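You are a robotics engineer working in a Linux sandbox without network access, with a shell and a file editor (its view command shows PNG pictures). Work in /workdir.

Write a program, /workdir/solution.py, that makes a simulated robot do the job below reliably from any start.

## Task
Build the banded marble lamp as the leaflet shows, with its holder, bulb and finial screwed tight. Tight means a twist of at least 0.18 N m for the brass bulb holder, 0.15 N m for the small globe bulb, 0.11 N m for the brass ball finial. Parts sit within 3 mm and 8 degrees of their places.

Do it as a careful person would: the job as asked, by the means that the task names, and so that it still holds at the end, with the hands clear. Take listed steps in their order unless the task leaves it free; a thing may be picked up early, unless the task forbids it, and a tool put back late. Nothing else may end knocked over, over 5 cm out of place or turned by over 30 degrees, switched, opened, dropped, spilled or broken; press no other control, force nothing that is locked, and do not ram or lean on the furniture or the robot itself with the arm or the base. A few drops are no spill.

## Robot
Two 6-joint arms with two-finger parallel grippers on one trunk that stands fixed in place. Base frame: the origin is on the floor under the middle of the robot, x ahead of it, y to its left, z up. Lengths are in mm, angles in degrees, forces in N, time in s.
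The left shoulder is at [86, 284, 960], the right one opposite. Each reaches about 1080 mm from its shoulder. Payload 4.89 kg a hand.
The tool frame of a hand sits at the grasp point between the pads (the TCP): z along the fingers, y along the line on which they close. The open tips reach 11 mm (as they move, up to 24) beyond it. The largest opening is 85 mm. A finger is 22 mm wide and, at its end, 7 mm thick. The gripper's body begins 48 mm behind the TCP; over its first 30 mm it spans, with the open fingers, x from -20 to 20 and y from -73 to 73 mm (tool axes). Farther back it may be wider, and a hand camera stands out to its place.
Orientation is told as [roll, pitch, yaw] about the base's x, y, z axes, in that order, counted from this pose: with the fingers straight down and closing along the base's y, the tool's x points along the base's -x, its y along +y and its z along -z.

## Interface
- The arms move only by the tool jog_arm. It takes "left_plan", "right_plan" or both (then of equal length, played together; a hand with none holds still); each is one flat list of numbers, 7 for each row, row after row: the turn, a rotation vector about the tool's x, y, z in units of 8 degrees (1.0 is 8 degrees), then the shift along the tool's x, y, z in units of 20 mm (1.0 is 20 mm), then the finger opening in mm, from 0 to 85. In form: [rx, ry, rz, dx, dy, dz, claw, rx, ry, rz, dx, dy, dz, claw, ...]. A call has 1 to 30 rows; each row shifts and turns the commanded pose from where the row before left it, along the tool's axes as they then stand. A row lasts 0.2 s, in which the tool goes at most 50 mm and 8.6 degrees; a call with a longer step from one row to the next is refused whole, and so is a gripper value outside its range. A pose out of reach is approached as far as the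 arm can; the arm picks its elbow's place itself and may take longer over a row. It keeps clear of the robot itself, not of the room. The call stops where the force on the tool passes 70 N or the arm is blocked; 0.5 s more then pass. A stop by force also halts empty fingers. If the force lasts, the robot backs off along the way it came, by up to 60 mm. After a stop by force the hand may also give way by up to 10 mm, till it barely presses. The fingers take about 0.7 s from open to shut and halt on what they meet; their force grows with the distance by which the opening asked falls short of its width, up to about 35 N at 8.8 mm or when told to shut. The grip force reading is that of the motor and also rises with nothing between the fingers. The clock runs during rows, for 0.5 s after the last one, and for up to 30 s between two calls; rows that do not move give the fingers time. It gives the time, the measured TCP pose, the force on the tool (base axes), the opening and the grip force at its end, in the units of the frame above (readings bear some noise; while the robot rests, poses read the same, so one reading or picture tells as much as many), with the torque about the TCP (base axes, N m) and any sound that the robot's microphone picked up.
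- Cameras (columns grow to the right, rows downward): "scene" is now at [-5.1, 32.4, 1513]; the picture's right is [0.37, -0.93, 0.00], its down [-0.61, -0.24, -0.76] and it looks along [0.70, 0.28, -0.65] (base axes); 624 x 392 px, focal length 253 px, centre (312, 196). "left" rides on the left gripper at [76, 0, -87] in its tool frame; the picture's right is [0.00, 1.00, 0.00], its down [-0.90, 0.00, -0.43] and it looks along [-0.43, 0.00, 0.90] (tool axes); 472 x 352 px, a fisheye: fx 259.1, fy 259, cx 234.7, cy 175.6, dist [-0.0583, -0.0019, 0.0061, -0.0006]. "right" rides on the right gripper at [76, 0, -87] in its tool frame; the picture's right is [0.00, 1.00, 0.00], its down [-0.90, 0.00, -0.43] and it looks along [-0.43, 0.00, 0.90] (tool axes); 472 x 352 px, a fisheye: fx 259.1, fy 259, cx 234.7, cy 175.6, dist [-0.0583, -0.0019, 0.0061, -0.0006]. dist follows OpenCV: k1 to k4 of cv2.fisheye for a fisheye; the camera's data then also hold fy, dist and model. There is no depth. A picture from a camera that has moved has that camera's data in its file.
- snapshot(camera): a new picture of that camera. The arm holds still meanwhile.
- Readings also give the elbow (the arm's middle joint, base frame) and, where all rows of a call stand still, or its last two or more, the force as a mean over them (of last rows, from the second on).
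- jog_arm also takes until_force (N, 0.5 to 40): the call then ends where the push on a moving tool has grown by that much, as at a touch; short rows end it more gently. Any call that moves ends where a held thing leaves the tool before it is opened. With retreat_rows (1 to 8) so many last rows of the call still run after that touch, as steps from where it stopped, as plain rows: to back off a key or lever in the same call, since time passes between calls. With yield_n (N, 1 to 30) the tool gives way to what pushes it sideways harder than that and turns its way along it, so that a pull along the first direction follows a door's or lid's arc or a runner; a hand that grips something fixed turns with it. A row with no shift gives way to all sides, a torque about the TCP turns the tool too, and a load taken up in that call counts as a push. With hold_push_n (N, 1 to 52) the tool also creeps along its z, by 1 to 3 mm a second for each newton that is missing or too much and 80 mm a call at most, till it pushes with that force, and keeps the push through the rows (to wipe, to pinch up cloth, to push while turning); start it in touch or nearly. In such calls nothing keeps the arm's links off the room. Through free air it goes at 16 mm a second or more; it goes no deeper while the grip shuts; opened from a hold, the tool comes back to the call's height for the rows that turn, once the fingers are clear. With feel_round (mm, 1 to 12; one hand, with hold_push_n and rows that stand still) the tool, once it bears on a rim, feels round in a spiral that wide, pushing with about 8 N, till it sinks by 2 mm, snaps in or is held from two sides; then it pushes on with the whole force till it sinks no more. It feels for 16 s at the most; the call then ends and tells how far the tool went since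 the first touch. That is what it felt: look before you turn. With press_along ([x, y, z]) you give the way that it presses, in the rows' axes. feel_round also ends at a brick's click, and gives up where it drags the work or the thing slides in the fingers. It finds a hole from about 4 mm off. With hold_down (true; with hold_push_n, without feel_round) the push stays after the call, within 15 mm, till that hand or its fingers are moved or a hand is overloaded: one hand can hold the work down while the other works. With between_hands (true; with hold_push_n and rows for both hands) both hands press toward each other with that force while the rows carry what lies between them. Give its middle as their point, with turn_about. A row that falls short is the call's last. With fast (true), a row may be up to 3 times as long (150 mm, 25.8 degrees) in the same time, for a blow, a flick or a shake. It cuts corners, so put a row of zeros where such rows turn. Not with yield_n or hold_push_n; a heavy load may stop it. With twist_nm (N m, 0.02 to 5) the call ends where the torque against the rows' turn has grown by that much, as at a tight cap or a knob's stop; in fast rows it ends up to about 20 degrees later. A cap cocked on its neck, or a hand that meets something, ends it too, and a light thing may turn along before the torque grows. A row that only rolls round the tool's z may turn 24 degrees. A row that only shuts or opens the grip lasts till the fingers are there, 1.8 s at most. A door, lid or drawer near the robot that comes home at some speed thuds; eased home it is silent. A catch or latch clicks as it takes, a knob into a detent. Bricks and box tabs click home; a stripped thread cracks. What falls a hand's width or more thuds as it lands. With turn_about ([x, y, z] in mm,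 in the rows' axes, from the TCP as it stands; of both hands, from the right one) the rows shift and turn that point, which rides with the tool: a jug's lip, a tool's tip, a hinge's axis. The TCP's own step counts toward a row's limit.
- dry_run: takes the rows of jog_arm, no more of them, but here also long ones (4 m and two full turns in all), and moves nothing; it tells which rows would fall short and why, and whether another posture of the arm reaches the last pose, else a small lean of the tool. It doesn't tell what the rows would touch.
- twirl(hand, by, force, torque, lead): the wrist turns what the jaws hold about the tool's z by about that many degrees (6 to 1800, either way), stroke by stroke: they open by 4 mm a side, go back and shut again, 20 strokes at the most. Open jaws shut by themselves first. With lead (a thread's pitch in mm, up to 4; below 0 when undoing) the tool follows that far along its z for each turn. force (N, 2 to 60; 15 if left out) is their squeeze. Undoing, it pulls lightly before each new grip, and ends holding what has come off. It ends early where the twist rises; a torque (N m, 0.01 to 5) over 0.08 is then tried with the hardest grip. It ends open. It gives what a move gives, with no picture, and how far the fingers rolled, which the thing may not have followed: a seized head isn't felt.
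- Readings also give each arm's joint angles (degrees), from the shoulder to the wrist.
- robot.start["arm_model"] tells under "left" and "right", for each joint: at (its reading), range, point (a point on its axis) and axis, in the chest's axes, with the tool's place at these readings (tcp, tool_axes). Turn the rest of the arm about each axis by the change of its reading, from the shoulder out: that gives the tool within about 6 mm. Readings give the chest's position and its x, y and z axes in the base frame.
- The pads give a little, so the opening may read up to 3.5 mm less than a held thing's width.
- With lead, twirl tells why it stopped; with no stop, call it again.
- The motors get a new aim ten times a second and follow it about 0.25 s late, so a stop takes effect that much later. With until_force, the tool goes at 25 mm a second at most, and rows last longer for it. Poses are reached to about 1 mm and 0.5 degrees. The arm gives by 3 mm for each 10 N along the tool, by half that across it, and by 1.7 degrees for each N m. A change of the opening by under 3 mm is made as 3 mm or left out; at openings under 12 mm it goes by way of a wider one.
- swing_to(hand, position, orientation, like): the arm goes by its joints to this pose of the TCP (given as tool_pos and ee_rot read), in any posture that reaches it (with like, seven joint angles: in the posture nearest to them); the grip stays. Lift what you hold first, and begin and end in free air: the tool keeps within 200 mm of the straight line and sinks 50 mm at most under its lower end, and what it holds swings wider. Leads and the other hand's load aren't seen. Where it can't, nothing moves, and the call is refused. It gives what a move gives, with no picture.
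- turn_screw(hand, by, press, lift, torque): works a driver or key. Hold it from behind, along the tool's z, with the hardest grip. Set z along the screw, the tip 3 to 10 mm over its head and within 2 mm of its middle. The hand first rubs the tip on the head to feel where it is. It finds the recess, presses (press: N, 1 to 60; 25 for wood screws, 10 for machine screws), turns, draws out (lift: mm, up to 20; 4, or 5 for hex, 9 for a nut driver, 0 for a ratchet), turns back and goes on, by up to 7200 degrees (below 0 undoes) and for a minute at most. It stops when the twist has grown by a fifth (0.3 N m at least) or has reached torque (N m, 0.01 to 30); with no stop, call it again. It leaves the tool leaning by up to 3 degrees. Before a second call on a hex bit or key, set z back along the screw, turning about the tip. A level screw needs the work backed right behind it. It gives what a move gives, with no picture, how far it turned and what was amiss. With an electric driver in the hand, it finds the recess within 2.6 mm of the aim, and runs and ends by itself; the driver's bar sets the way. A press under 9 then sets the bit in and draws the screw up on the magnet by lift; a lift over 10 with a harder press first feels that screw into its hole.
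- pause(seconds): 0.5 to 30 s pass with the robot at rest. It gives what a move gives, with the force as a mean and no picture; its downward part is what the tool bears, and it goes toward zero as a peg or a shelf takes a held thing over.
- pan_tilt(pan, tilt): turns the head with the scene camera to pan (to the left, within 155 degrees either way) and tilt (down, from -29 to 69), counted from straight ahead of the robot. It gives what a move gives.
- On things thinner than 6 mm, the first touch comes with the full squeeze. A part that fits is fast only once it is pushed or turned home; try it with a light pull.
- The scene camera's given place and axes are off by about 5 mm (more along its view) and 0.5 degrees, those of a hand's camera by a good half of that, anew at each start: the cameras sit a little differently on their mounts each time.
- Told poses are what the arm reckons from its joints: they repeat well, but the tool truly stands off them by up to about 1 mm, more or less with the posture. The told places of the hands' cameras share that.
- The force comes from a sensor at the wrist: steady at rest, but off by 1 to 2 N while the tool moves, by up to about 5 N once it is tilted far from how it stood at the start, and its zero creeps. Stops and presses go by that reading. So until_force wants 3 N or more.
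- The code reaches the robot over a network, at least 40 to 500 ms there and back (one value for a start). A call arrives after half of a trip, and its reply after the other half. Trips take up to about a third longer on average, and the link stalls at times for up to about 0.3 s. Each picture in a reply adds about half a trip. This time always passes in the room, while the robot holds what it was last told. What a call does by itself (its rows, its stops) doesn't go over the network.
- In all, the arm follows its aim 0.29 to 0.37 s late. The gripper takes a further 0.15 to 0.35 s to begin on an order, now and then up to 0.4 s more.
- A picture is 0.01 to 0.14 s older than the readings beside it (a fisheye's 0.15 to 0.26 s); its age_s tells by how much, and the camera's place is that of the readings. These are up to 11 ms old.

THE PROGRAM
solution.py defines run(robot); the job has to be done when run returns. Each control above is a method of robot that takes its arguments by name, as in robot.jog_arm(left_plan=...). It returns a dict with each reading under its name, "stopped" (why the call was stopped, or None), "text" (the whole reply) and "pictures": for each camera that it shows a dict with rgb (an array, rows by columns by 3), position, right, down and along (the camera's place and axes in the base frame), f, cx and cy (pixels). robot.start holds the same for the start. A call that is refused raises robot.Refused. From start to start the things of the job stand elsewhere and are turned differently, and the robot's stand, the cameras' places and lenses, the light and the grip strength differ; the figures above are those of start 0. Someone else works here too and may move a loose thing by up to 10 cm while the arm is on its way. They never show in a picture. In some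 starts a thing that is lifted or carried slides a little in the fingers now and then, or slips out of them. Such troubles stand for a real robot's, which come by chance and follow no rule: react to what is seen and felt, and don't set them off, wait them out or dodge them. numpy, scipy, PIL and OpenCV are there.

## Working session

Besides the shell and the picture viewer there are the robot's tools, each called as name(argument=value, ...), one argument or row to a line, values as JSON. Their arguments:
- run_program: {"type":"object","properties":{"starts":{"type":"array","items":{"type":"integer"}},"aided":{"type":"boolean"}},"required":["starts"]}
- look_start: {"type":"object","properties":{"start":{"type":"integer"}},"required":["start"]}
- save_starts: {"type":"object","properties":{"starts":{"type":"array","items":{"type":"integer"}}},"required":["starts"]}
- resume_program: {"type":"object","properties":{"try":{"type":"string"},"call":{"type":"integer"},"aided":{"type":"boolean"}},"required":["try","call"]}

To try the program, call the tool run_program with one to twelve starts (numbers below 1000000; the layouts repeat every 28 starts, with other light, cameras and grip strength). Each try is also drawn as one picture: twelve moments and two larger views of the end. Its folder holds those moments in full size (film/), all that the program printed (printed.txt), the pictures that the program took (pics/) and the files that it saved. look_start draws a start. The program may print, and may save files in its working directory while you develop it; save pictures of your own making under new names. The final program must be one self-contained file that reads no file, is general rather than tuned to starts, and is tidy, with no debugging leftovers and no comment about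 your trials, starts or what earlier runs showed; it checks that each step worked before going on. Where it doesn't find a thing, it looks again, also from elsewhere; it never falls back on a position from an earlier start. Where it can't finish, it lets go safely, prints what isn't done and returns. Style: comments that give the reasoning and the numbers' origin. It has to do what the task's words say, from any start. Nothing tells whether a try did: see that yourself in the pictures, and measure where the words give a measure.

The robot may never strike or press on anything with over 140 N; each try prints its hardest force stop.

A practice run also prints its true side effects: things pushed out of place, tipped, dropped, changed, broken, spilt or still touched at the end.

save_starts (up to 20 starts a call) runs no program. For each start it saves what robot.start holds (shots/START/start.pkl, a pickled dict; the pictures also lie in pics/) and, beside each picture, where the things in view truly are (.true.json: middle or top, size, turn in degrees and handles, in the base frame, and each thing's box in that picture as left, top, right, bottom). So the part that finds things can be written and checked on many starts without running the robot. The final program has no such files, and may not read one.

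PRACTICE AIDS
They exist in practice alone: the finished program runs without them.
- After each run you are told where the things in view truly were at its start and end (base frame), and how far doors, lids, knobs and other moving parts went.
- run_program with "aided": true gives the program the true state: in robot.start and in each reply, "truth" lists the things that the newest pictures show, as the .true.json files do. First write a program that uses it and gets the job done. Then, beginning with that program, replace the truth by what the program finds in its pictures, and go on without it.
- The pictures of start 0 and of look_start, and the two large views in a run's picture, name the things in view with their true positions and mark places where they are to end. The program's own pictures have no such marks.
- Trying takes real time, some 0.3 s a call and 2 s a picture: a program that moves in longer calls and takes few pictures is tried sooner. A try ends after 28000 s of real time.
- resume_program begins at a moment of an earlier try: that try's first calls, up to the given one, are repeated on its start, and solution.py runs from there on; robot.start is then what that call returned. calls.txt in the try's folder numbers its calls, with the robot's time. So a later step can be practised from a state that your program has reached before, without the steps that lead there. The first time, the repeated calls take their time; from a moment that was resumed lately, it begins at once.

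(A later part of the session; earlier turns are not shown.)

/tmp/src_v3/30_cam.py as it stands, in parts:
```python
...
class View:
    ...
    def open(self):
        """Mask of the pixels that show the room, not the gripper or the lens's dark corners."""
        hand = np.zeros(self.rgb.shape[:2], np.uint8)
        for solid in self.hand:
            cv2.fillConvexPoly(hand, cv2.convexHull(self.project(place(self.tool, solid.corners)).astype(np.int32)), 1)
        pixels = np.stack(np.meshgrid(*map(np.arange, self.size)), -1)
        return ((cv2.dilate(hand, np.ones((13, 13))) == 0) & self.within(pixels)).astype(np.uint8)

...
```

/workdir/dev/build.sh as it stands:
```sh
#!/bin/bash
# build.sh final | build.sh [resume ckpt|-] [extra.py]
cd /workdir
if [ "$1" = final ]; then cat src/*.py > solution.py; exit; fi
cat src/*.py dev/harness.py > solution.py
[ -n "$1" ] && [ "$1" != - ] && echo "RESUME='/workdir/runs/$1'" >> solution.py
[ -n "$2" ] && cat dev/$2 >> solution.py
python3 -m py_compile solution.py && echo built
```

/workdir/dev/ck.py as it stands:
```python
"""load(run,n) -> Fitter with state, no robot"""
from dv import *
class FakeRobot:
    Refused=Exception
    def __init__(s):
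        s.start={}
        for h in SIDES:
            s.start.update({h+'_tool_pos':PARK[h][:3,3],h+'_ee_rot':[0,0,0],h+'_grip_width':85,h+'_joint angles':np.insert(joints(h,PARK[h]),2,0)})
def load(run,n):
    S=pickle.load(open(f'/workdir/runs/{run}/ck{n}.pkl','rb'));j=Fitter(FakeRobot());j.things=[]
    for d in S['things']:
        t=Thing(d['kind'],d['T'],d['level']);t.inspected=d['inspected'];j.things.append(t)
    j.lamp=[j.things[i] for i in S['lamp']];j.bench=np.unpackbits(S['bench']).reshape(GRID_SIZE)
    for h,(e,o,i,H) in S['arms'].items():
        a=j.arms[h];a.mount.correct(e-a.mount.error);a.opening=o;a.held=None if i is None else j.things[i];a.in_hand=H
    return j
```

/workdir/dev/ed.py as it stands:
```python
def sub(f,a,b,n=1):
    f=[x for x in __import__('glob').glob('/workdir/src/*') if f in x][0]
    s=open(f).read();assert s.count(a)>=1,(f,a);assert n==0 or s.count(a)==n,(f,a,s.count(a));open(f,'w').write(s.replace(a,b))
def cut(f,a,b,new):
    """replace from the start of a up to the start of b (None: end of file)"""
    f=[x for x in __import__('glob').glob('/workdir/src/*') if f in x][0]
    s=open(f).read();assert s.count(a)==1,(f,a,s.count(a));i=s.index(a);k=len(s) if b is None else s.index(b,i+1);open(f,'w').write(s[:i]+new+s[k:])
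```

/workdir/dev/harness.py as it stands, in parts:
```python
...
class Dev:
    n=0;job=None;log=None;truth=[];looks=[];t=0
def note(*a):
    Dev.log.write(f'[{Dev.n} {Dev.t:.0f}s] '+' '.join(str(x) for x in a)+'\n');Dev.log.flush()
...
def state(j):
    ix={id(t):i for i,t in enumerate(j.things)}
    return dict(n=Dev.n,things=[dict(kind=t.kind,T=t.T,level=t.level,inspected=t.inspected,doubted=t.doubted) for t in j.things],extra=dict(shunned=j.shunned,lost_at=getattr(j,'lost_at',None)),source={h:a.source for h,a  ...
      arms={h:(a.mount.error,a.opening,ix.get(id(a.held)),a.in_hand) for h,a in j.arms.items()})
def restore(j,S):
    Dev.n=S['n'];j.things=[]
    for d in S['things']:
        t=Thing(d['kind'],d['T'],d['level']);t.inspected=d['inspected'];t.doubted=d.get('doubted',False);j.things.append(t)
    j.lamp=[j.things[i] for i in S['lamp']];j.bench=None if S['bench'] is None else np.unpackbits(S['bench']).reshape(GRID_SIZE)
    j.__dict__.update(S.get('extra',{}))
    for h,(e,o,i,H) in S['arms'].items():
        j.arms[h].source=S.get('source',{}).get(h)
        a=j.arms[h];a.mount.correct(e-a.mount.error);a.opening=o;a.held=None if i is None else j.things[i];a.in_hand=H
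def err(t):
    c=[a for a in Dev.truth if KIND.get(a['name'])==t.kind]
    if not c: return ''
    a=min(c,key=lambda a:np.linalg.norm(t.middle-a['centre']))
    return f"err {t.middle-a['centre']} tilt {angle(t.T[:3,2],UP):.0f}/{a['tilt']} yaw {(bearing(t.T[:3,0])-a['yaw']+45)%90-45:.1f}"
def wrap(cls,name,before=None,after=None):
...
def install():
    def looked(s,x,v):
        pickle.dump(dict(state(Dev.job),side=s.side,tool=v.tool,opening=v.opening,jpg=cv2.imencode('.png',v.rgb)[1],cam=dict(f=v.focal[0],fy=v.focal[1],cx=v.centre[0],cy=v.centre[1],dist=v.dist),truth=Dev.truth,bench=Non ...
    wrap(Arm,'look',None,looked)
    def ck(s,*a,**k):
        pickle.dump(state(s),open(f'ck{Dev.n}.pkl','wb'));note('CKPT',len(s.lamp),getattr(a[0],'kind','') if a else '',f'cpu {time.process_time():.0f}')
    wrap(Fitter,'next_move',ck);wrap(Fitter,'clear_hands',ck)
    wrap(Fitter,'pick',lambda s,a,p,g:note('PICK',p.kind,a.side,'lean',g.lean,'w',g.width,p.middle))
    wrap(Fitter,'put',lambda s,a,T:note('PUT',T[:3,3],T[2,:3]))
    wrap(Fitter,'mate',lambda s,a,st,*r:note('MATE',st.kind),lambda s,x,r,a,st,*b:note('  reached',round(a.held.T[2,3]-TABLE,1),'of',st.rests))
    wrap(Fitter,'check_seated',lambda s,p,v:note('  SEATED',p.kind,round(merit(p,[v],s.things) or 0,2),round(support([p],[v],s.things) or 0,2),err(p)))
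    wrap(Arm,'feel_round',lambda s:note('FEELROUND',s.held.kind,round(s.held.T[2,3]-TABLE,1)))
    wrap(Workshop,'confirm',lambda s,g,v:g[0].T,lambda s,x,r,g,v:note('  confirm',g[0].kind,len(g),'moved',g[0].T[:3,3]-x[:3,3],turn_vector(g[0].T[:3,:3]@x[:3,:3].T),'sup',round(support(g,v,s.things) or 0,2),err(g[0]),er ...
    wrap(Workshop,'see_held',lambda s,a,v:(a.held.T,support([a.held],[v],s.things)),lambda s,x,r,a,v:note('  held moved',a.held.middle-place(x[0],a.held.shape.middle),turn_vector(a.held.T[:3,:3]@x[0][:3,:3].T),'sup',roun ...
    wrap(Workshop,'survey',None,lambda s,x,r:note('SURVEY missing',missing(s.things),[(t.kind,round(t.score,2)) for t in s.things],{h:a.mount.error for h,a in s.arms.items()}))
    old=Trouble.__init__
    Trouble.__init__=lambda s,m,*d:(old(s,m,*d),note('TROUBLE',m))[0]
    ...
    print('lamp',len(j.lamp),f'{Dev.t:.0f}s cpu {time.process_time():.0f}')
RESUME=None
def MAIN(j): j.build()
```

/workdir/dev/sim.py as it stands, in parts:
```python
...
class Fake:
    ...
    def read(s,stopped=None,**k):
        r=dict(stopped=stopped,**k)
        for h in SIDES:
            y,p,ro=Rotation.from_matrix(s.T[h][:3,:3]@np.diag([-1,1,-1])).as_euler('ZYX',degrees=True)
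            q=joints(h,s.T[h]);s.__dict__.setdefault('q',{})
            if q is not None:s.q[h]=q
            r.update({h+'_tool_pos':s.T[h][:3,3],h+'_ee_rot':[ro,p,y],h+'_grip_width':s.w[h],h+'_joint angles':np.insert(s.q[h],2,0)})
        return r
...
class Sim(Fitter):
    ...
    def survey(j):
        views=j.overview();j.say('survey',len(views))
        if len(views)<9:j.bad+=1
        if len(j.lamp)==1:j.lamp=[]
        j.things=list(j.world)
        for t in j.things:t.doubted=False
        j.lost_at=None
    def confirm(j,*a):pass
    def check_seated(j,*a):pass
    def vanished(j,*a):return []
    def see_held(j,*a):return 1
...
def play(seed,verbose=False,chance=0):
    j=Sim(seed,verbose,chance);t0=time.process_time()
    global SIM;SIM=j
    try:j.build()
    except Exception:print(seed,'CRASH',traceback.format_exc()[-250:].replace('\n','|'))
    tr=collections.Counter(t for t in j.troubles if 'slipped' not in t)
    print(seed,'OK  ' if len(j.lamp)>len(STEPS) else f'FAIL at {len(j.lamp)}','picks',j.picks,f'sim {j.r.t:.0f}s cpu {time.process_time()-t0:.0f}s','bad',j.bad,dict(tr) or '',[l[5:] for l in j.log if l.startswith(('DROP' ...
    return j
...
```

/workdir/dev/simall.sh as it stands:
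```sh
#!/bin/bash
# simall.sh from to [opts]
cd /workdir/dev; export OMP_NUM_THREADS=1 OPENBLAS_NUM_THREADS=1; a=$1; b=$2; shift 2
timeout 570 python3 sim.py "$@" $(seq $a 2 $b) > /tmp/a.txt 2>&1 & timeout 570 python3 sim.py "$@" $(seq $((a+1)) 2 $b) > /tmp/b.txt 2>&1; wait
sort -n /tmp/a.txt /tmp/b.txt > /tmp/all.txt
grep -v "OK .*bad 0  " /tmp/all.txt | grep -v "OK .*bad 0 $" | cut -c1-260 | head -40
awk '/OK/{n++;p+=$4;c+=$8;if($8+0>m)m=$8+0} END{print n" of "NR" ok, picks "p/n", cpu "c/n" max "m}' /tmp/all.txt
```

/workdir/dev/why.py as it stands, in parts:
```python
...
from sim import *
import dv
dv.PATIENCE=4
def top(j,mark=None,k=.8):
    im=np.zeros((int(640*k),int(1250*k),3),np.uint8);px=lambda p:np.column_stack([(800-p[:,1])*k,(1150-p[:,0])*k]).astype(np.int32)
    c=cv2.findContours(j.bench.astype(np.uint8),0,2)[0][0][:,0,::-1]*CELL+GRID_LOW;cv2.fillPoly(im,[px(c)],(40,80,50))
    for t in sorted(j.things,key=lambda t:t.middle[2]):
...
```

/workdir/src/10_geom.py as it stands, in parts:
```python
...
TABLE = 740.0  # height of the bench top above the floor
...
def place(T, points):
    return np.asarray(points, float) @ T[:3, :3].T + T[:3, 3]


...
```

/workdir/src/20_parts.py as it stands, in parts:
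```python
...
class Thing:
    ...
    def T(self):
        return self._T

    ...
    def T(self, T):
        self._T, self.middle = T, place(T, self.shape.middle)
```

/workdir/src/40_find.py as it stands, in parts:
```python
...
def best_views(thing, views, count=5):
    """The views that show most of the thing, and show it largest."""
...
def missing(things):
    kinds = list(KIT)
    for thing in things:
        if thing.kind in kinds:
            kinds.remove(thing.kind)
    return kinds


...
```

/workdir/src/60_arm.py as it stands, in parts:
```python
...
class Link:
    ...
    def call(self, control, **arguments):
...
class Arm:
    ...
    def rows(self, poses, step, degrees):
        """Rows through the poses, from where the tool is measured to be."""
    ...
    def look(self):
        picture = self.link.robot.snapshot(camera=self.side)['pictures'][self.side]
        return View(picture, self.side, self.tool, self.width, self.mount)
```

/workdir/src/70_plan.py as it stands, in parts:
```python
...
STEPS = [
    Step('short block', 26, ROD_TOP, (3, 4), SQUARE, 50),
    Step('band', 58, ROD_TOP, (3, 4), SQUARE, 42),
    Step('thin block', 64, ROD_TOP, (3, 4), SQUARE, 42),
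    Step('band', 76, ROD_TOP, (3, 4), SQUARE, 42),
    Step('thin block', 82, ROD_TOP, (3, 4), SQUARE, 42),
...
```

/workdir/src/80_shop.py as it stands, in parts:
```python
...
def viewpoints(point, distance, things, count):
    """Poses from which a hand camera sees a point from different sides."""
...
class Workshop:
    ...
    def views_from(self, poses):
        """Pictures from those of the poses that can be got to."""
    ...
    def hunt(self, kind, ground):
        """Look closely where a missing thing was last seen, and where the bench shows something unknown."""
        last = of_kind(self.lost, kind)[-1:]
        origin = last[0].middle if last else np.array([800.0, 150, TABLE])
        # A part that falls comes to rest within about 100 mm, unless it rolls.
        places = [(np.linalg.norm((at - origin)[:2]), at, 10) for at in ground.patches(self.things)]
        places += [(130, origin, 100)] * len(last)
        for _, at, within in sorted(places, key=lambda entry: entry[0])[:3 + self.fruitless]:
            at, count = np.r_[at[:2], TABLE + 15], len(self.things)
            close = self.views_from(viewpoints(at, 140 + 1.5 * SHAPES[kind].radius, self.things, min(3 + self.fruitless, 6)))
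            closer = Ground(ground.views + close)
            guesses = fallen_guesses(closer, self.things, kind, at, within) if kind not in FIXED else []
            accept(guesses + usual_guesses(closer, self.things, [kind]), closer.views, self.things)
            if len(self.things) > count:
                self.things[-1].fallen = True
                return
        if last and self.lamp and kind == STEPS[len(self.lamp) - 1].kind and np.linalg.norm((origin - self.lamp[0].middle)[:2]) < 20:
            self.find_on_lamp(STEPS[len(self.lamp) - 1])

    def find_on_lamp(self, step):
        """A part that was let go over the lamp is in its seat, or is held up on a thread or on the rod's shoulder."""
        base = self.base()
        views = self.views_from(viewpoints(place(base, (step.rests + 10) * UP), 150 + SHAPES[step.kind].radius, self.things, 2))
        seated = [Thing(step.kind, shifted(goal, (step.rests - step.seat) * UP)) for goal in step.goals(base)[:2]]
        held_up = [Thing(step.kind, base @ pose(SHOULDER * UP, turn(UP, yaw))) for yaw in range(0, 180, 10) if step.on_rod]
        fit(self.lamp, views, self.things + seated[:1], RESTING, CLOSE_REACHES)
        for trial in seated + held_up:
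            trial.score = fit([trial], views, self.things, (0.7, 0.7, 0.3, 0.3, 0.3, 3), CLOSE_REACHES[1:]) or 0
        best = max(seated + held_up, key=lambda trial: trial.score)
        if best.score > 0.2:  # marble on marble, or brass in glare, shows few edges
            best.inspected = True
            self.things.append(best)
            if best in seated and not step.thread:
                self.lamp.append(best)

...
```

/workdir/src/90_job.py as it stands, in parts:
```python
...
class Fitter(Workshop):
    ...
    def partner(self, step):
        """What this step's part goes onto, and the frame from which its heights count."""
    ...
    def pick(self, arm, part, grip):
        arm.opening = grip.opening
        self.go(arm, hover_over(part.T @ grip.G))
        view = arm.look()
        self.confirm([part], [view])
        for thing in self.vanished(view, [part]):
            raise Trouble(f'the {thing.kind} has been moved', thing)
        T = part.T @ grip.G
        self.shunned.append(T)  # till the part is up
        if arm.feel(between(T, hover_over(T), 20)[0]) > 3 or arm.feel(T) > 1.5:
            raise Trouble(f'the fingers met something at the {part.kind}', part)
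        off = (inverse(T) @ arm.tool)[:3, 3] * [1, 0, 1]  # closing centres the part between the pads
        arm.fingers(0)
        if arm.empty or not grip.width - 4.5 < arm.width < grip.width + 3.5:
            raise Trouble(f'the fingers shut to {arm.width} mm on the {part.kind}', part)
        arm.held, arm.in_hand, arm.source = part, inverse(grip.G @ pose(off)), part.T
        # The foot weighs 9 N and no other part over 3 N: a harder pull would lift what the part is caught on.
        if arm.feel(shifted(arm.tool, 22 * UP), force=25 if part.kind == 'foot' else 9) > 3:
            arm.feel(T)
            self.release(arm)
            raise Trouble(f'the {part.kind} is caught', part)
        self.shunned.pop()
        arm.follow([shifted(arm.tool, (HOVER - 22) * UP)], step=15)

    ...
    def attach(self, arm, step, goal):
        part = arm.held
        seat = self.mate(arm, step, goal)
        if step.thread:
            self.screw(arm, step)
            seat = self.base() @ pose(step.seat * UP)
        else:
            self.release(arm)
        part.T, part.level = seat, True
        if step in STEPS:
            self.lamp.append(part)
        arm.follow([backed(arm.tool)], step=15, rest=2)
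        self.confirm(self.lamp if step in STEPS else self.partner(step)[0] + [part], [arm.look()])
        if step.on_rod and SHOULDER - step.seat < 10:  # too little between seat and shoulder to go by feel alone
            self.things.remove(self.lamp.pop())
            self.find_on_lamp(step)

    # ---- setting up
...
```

```bash
cd /workdir/dev; python3 - <<'E'
from ed import *
sub('80_shop',"self.find_on_lamp(STEPS[len(self.lamp) - 1])","self.find_on_lamp(STEPS[len(self.lamp) - 1], best_views(self.lamp[-1], ground.views, 1))")
sub('80_shop',"def find_on_lamp(self, step):","def find_on_lamp(self, step, views):")
sub('80_shop',"        views = self.views_from(viewpoints(place(base, (step.rests","        views = views + self.views_from(viewpoints(place(base, (step.rests")
sub('90_job',"""        self.confirm(self.lamp if step in STEPS else self.partner(step)[0] + [part], [arm.look()])
""","""        view = arm.look()
        self.confirm(self.lamp if step in STEPS else self.partner(step)[0] + [part], [view])
""")
sub('90_job',"""            self.things.remove(self.lamp.pop())
            self.find_on_lamp(step)
""","""            self.things.remove(part)
            self.lost.append(self.lamp.pop())
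            self.find_on_lamp(step, [view])
""")
s=open('harness.py').read()
s=s.replace("doubted=t.doubted) for t in j.things],extra=dict(shunned=j.shunned,lost_at=getattr(j,'lost_at',None)),","doubted=t.doubted,fallen=t.fallen,ready=t.ready) for t in j.things],extra=dict(shunned=j.shunned,fruitless=j.fruitless),lost=[(t.kind,t.T,t.fallen) for t in j.lost],site=None if j.site is None else ix.get(id(j.site),j.site.T),")
s=s.replace("t.doubted=d.get('doubted',False);j.things.append(t)","t.doubted=d.get('doubted',False);t.fallen=d.get('fallen',False);t.ready=d.get('ready',False);j.things.append(t)\n    for k,T,f in S.get('lost',[]): j.lost.append(Thing(k,T));j.lost[-1].fallen=f\n    x=S.get('site',S['lamp'][0] if S['lamp'] else None);j.site=None if x is None else j.things[x] if isinstance(x,int) else Thing('foot',x)")
i=s.index("    wrap(Fitter,'check_seated'");k=s.index("    wrap(Arm,'feel_round'")
s=s[:i]+"""    wrap(Workshop,'find_on_lamp',None,lambda s,x,r,st,v:note('  ONLAMP',st.kind,s.things[-1].kind,round(s.things[-1].T[2,3]-TABLE,1),round(s.things[-1].score,2),len(s.lamp),err(s.things[-1])))
    wrap(Workshop,'hunt',lambda s,k,g:note('HUNTING',k),lambda s,x,r,k,g:note('HUNT',k,(s.things[-1].middle,s.things[-1].T[2,:3],round(s.things[-1].score,2),err(s.things[-1])) if k not in missing(s.things) else 'not found'))
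    wrap(Fitter,'push',lambda s,a,p,f,l:note('PUSH',p.kind,a.side,p.middle,(l-f)[:3,3]))
    travel=Workshop.travel;rng=np.random.default_rng(int(os.getcwd().split('start')[-1].split('/')[0]) if 'start' in os.getcwd() else None);play=Arm.play
    def dropping(s,arm,T):
        Dev.drop=arm.held is not None and rng.random()<DROP(arm.held.kind)
        travel(s,arm,T)
    def played(s,rows,**k):
        if Dev.drop:
            Dev.drop=False;i=int(rng.integers(max(1,len(rows)//4),max(2,min(len(rows)-3,26))));w=min(85,s.width+25);note('DROPPED',s.held.kind)
            s.link.call('jog_arm',**{s.side+'_plan':[float(v) for n,row in enumerate(rows[:i+3]) for v in (*row[:3]/8,*row[3:]/20,w if n>=i else 0)]});rows=[np.zeros(6)]*3
        return play(s,rows,**k)
    Workshop.travel=dropping;Arm.play=played
"""+s[k:]
s=s.replace("looks=[];t=0","looks=[];t=0;drop=False").replace("RESUME=None\n","RESUME=None\ndef DROP(kind): return 0\n")
open('harness.py','w').write(s)
s=open('ck.py').read();i=s.index("def load(")
open('ck.py','w').write(s[:i]+"""import dv
_h=open('/workdir/dev/harness.py').read();_g=dict(dv.__dict__);exec(_h[_h.index('class Dev'):_h.index('def err')],_g)
def load(run,n):
    j=Fitter(FakeRobot());_g['restore'](j,pickle.load(open(f'/workdir/runs/{run}/ck{n}.pkl','rb')));return j
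""")
s=open('sim.py').read()
s=s.replace("    def check_seated(j,*a):pass\n","    def find_on_lamp(j,*a):t=j.lost.pop();j.things.append(t);j.lamp.append(t)\n").replace("        j.lost_at=None\n","        j.lost=[]\n")
open('sim.py','w').write(s)
E
ls ../runs/020_start28 | grep -v "^ck"; tail -c 1500 ../runs/020_start28/printed.txt; bash simall.sh 0 27
```

```text
calls.txt
film
film.png
log.txt
looks.pkl
pics
printed.txt
solution.py
the shade is not seen where it was; looking again
the lamp is built, and holder, bulb and finial are tight
lamp 14 1349s cpu 48
28 of 28 ok, picks 18.2143, cpu 14.1429 max 22
```

```bash
cd /workdir/dev; cat > x_drop.py <<'E'
def DROP(kind): return 0.2*(int(os.getcwd().split('start')[-1].split('/')[0])%2)*(kind!='foot') if 'start' in os.getcwd() else 0
E
grep -l "cwd" ../runs/*/printed.txt | head -1; cat > x_cwd.py <<'E'
def MAIN(j): print(os.getcwd(),os.listdir('.'),[k for k in os.environ if 'START' in k.upper()])
E
bash build.sh - x_cwd.py
```

```text
built
```

run_program(
  starts=[41],
  aided=true,
)

```text
start 41: the program ran to its end; ended at 0 s after 0 calls; force stops 0; side effects: none; picture: runs/021_start41/film.png
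truly, at the start (base frame, mm): marble lamp foot middle [831.0, 162.0, 821.0], turned -11.0 degrees; short marble block middle [803.0, 336.0, 756.0], turned 150.0 degrees; brass band middle [671.0, 590.0, 761.0], turned -93.0 degrees; thin marble block middle [765.0, 449.0, 746.0], turned 128.0 degrees; brass band middle [667.0, 515.0, 761.0], turned -93.0 degrees; thin marble block middle [750.0, 709.0, 746.0], turned -37.0 degrees; brass band middle [663.0, 440.0, 761.0], turned -93.0 degrees; tall marble block middle [903.0, 369.0, 762.0], turned 25.0 degrees; harp saddle middle [662.0, 158.0, 752.0], turned -145.0 degrees; brass lamp harp middle [684.0, -141.0, 817.0], turned -85.0 degrees; small lampshade middle [817.0, -140.0, 794.0], turned 7.0 degrees; brass bulb holder middle [787.0, 263.0, 755.0], turned 173.0 degrees; small globe bulb middle [690.0, 13.0, 767.0], turned 72.0 degrees; brass ball finial middle [784.0, 4.0, 752.0], turned -84.0 degrees; oak parts stand middle [678.0, -97.0, 755.0], turned -85.0 degrees; oak peg board middle [664.0, 465.0, 751.0], turned -93.0 degrees
truly, at the end (base frame, mm): marble lamp foot middle [831.0, 162.0, 821.0], turned -11.0 degrees; short marble block middle [803.0, 336.0, 756.0], turned 150.0 degrees; brass band middle [671.0, 590.0, 761.0], turned -93.0 degrees; thin marble block middle [765.0, 449.0, 746.0], turned 128.0 degrees; brass band middle [667.0, 515.0, 761.0], turned -93.0 degrees; thin marble block middle [750.0, 709.0, 746.0], turned -37.0 degrees; brass band middle [663.0, 440.0, 761.0], turned -93.0 degrees; tall marble block middle [903.0, 369.0, 762.0], turned 25.0 degrees; harp saddle middle [662.0, 158.0, 752.0], turned -145.0 degrees; brass lamp harp middle [684.0, -141.0, 817.0],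 turned -85.0 degrees; small lampshade middle [817.0, -140.0, 794.0], turned 7.0 degrees; brass bulb holder middle [787.0, 263.0, 755.0], turned 173.0 degrees; small globe bulb middle [690.0, 13.0, 767.0], turned 72.0 degrees; brass ball finial middle [784.0, 4.0, 752.0], turned -84.0 degrees; oak parts stand middle [678.0, -97.0, 755.0], turned -85.0 degrees; oak peg board middle [664.0, 465.0, 751.0], turned -93.0 degrees
/workdir/runs/021_start41 ['log.txt', '.link', 'solution.py', 'printed.txt', 'pics', 'looks.pkl'] []
lamp 0 0s cpu 1
```

```bash
cd /workdir/dev; bash build.sh - x_drop.py
```

```text
built
```

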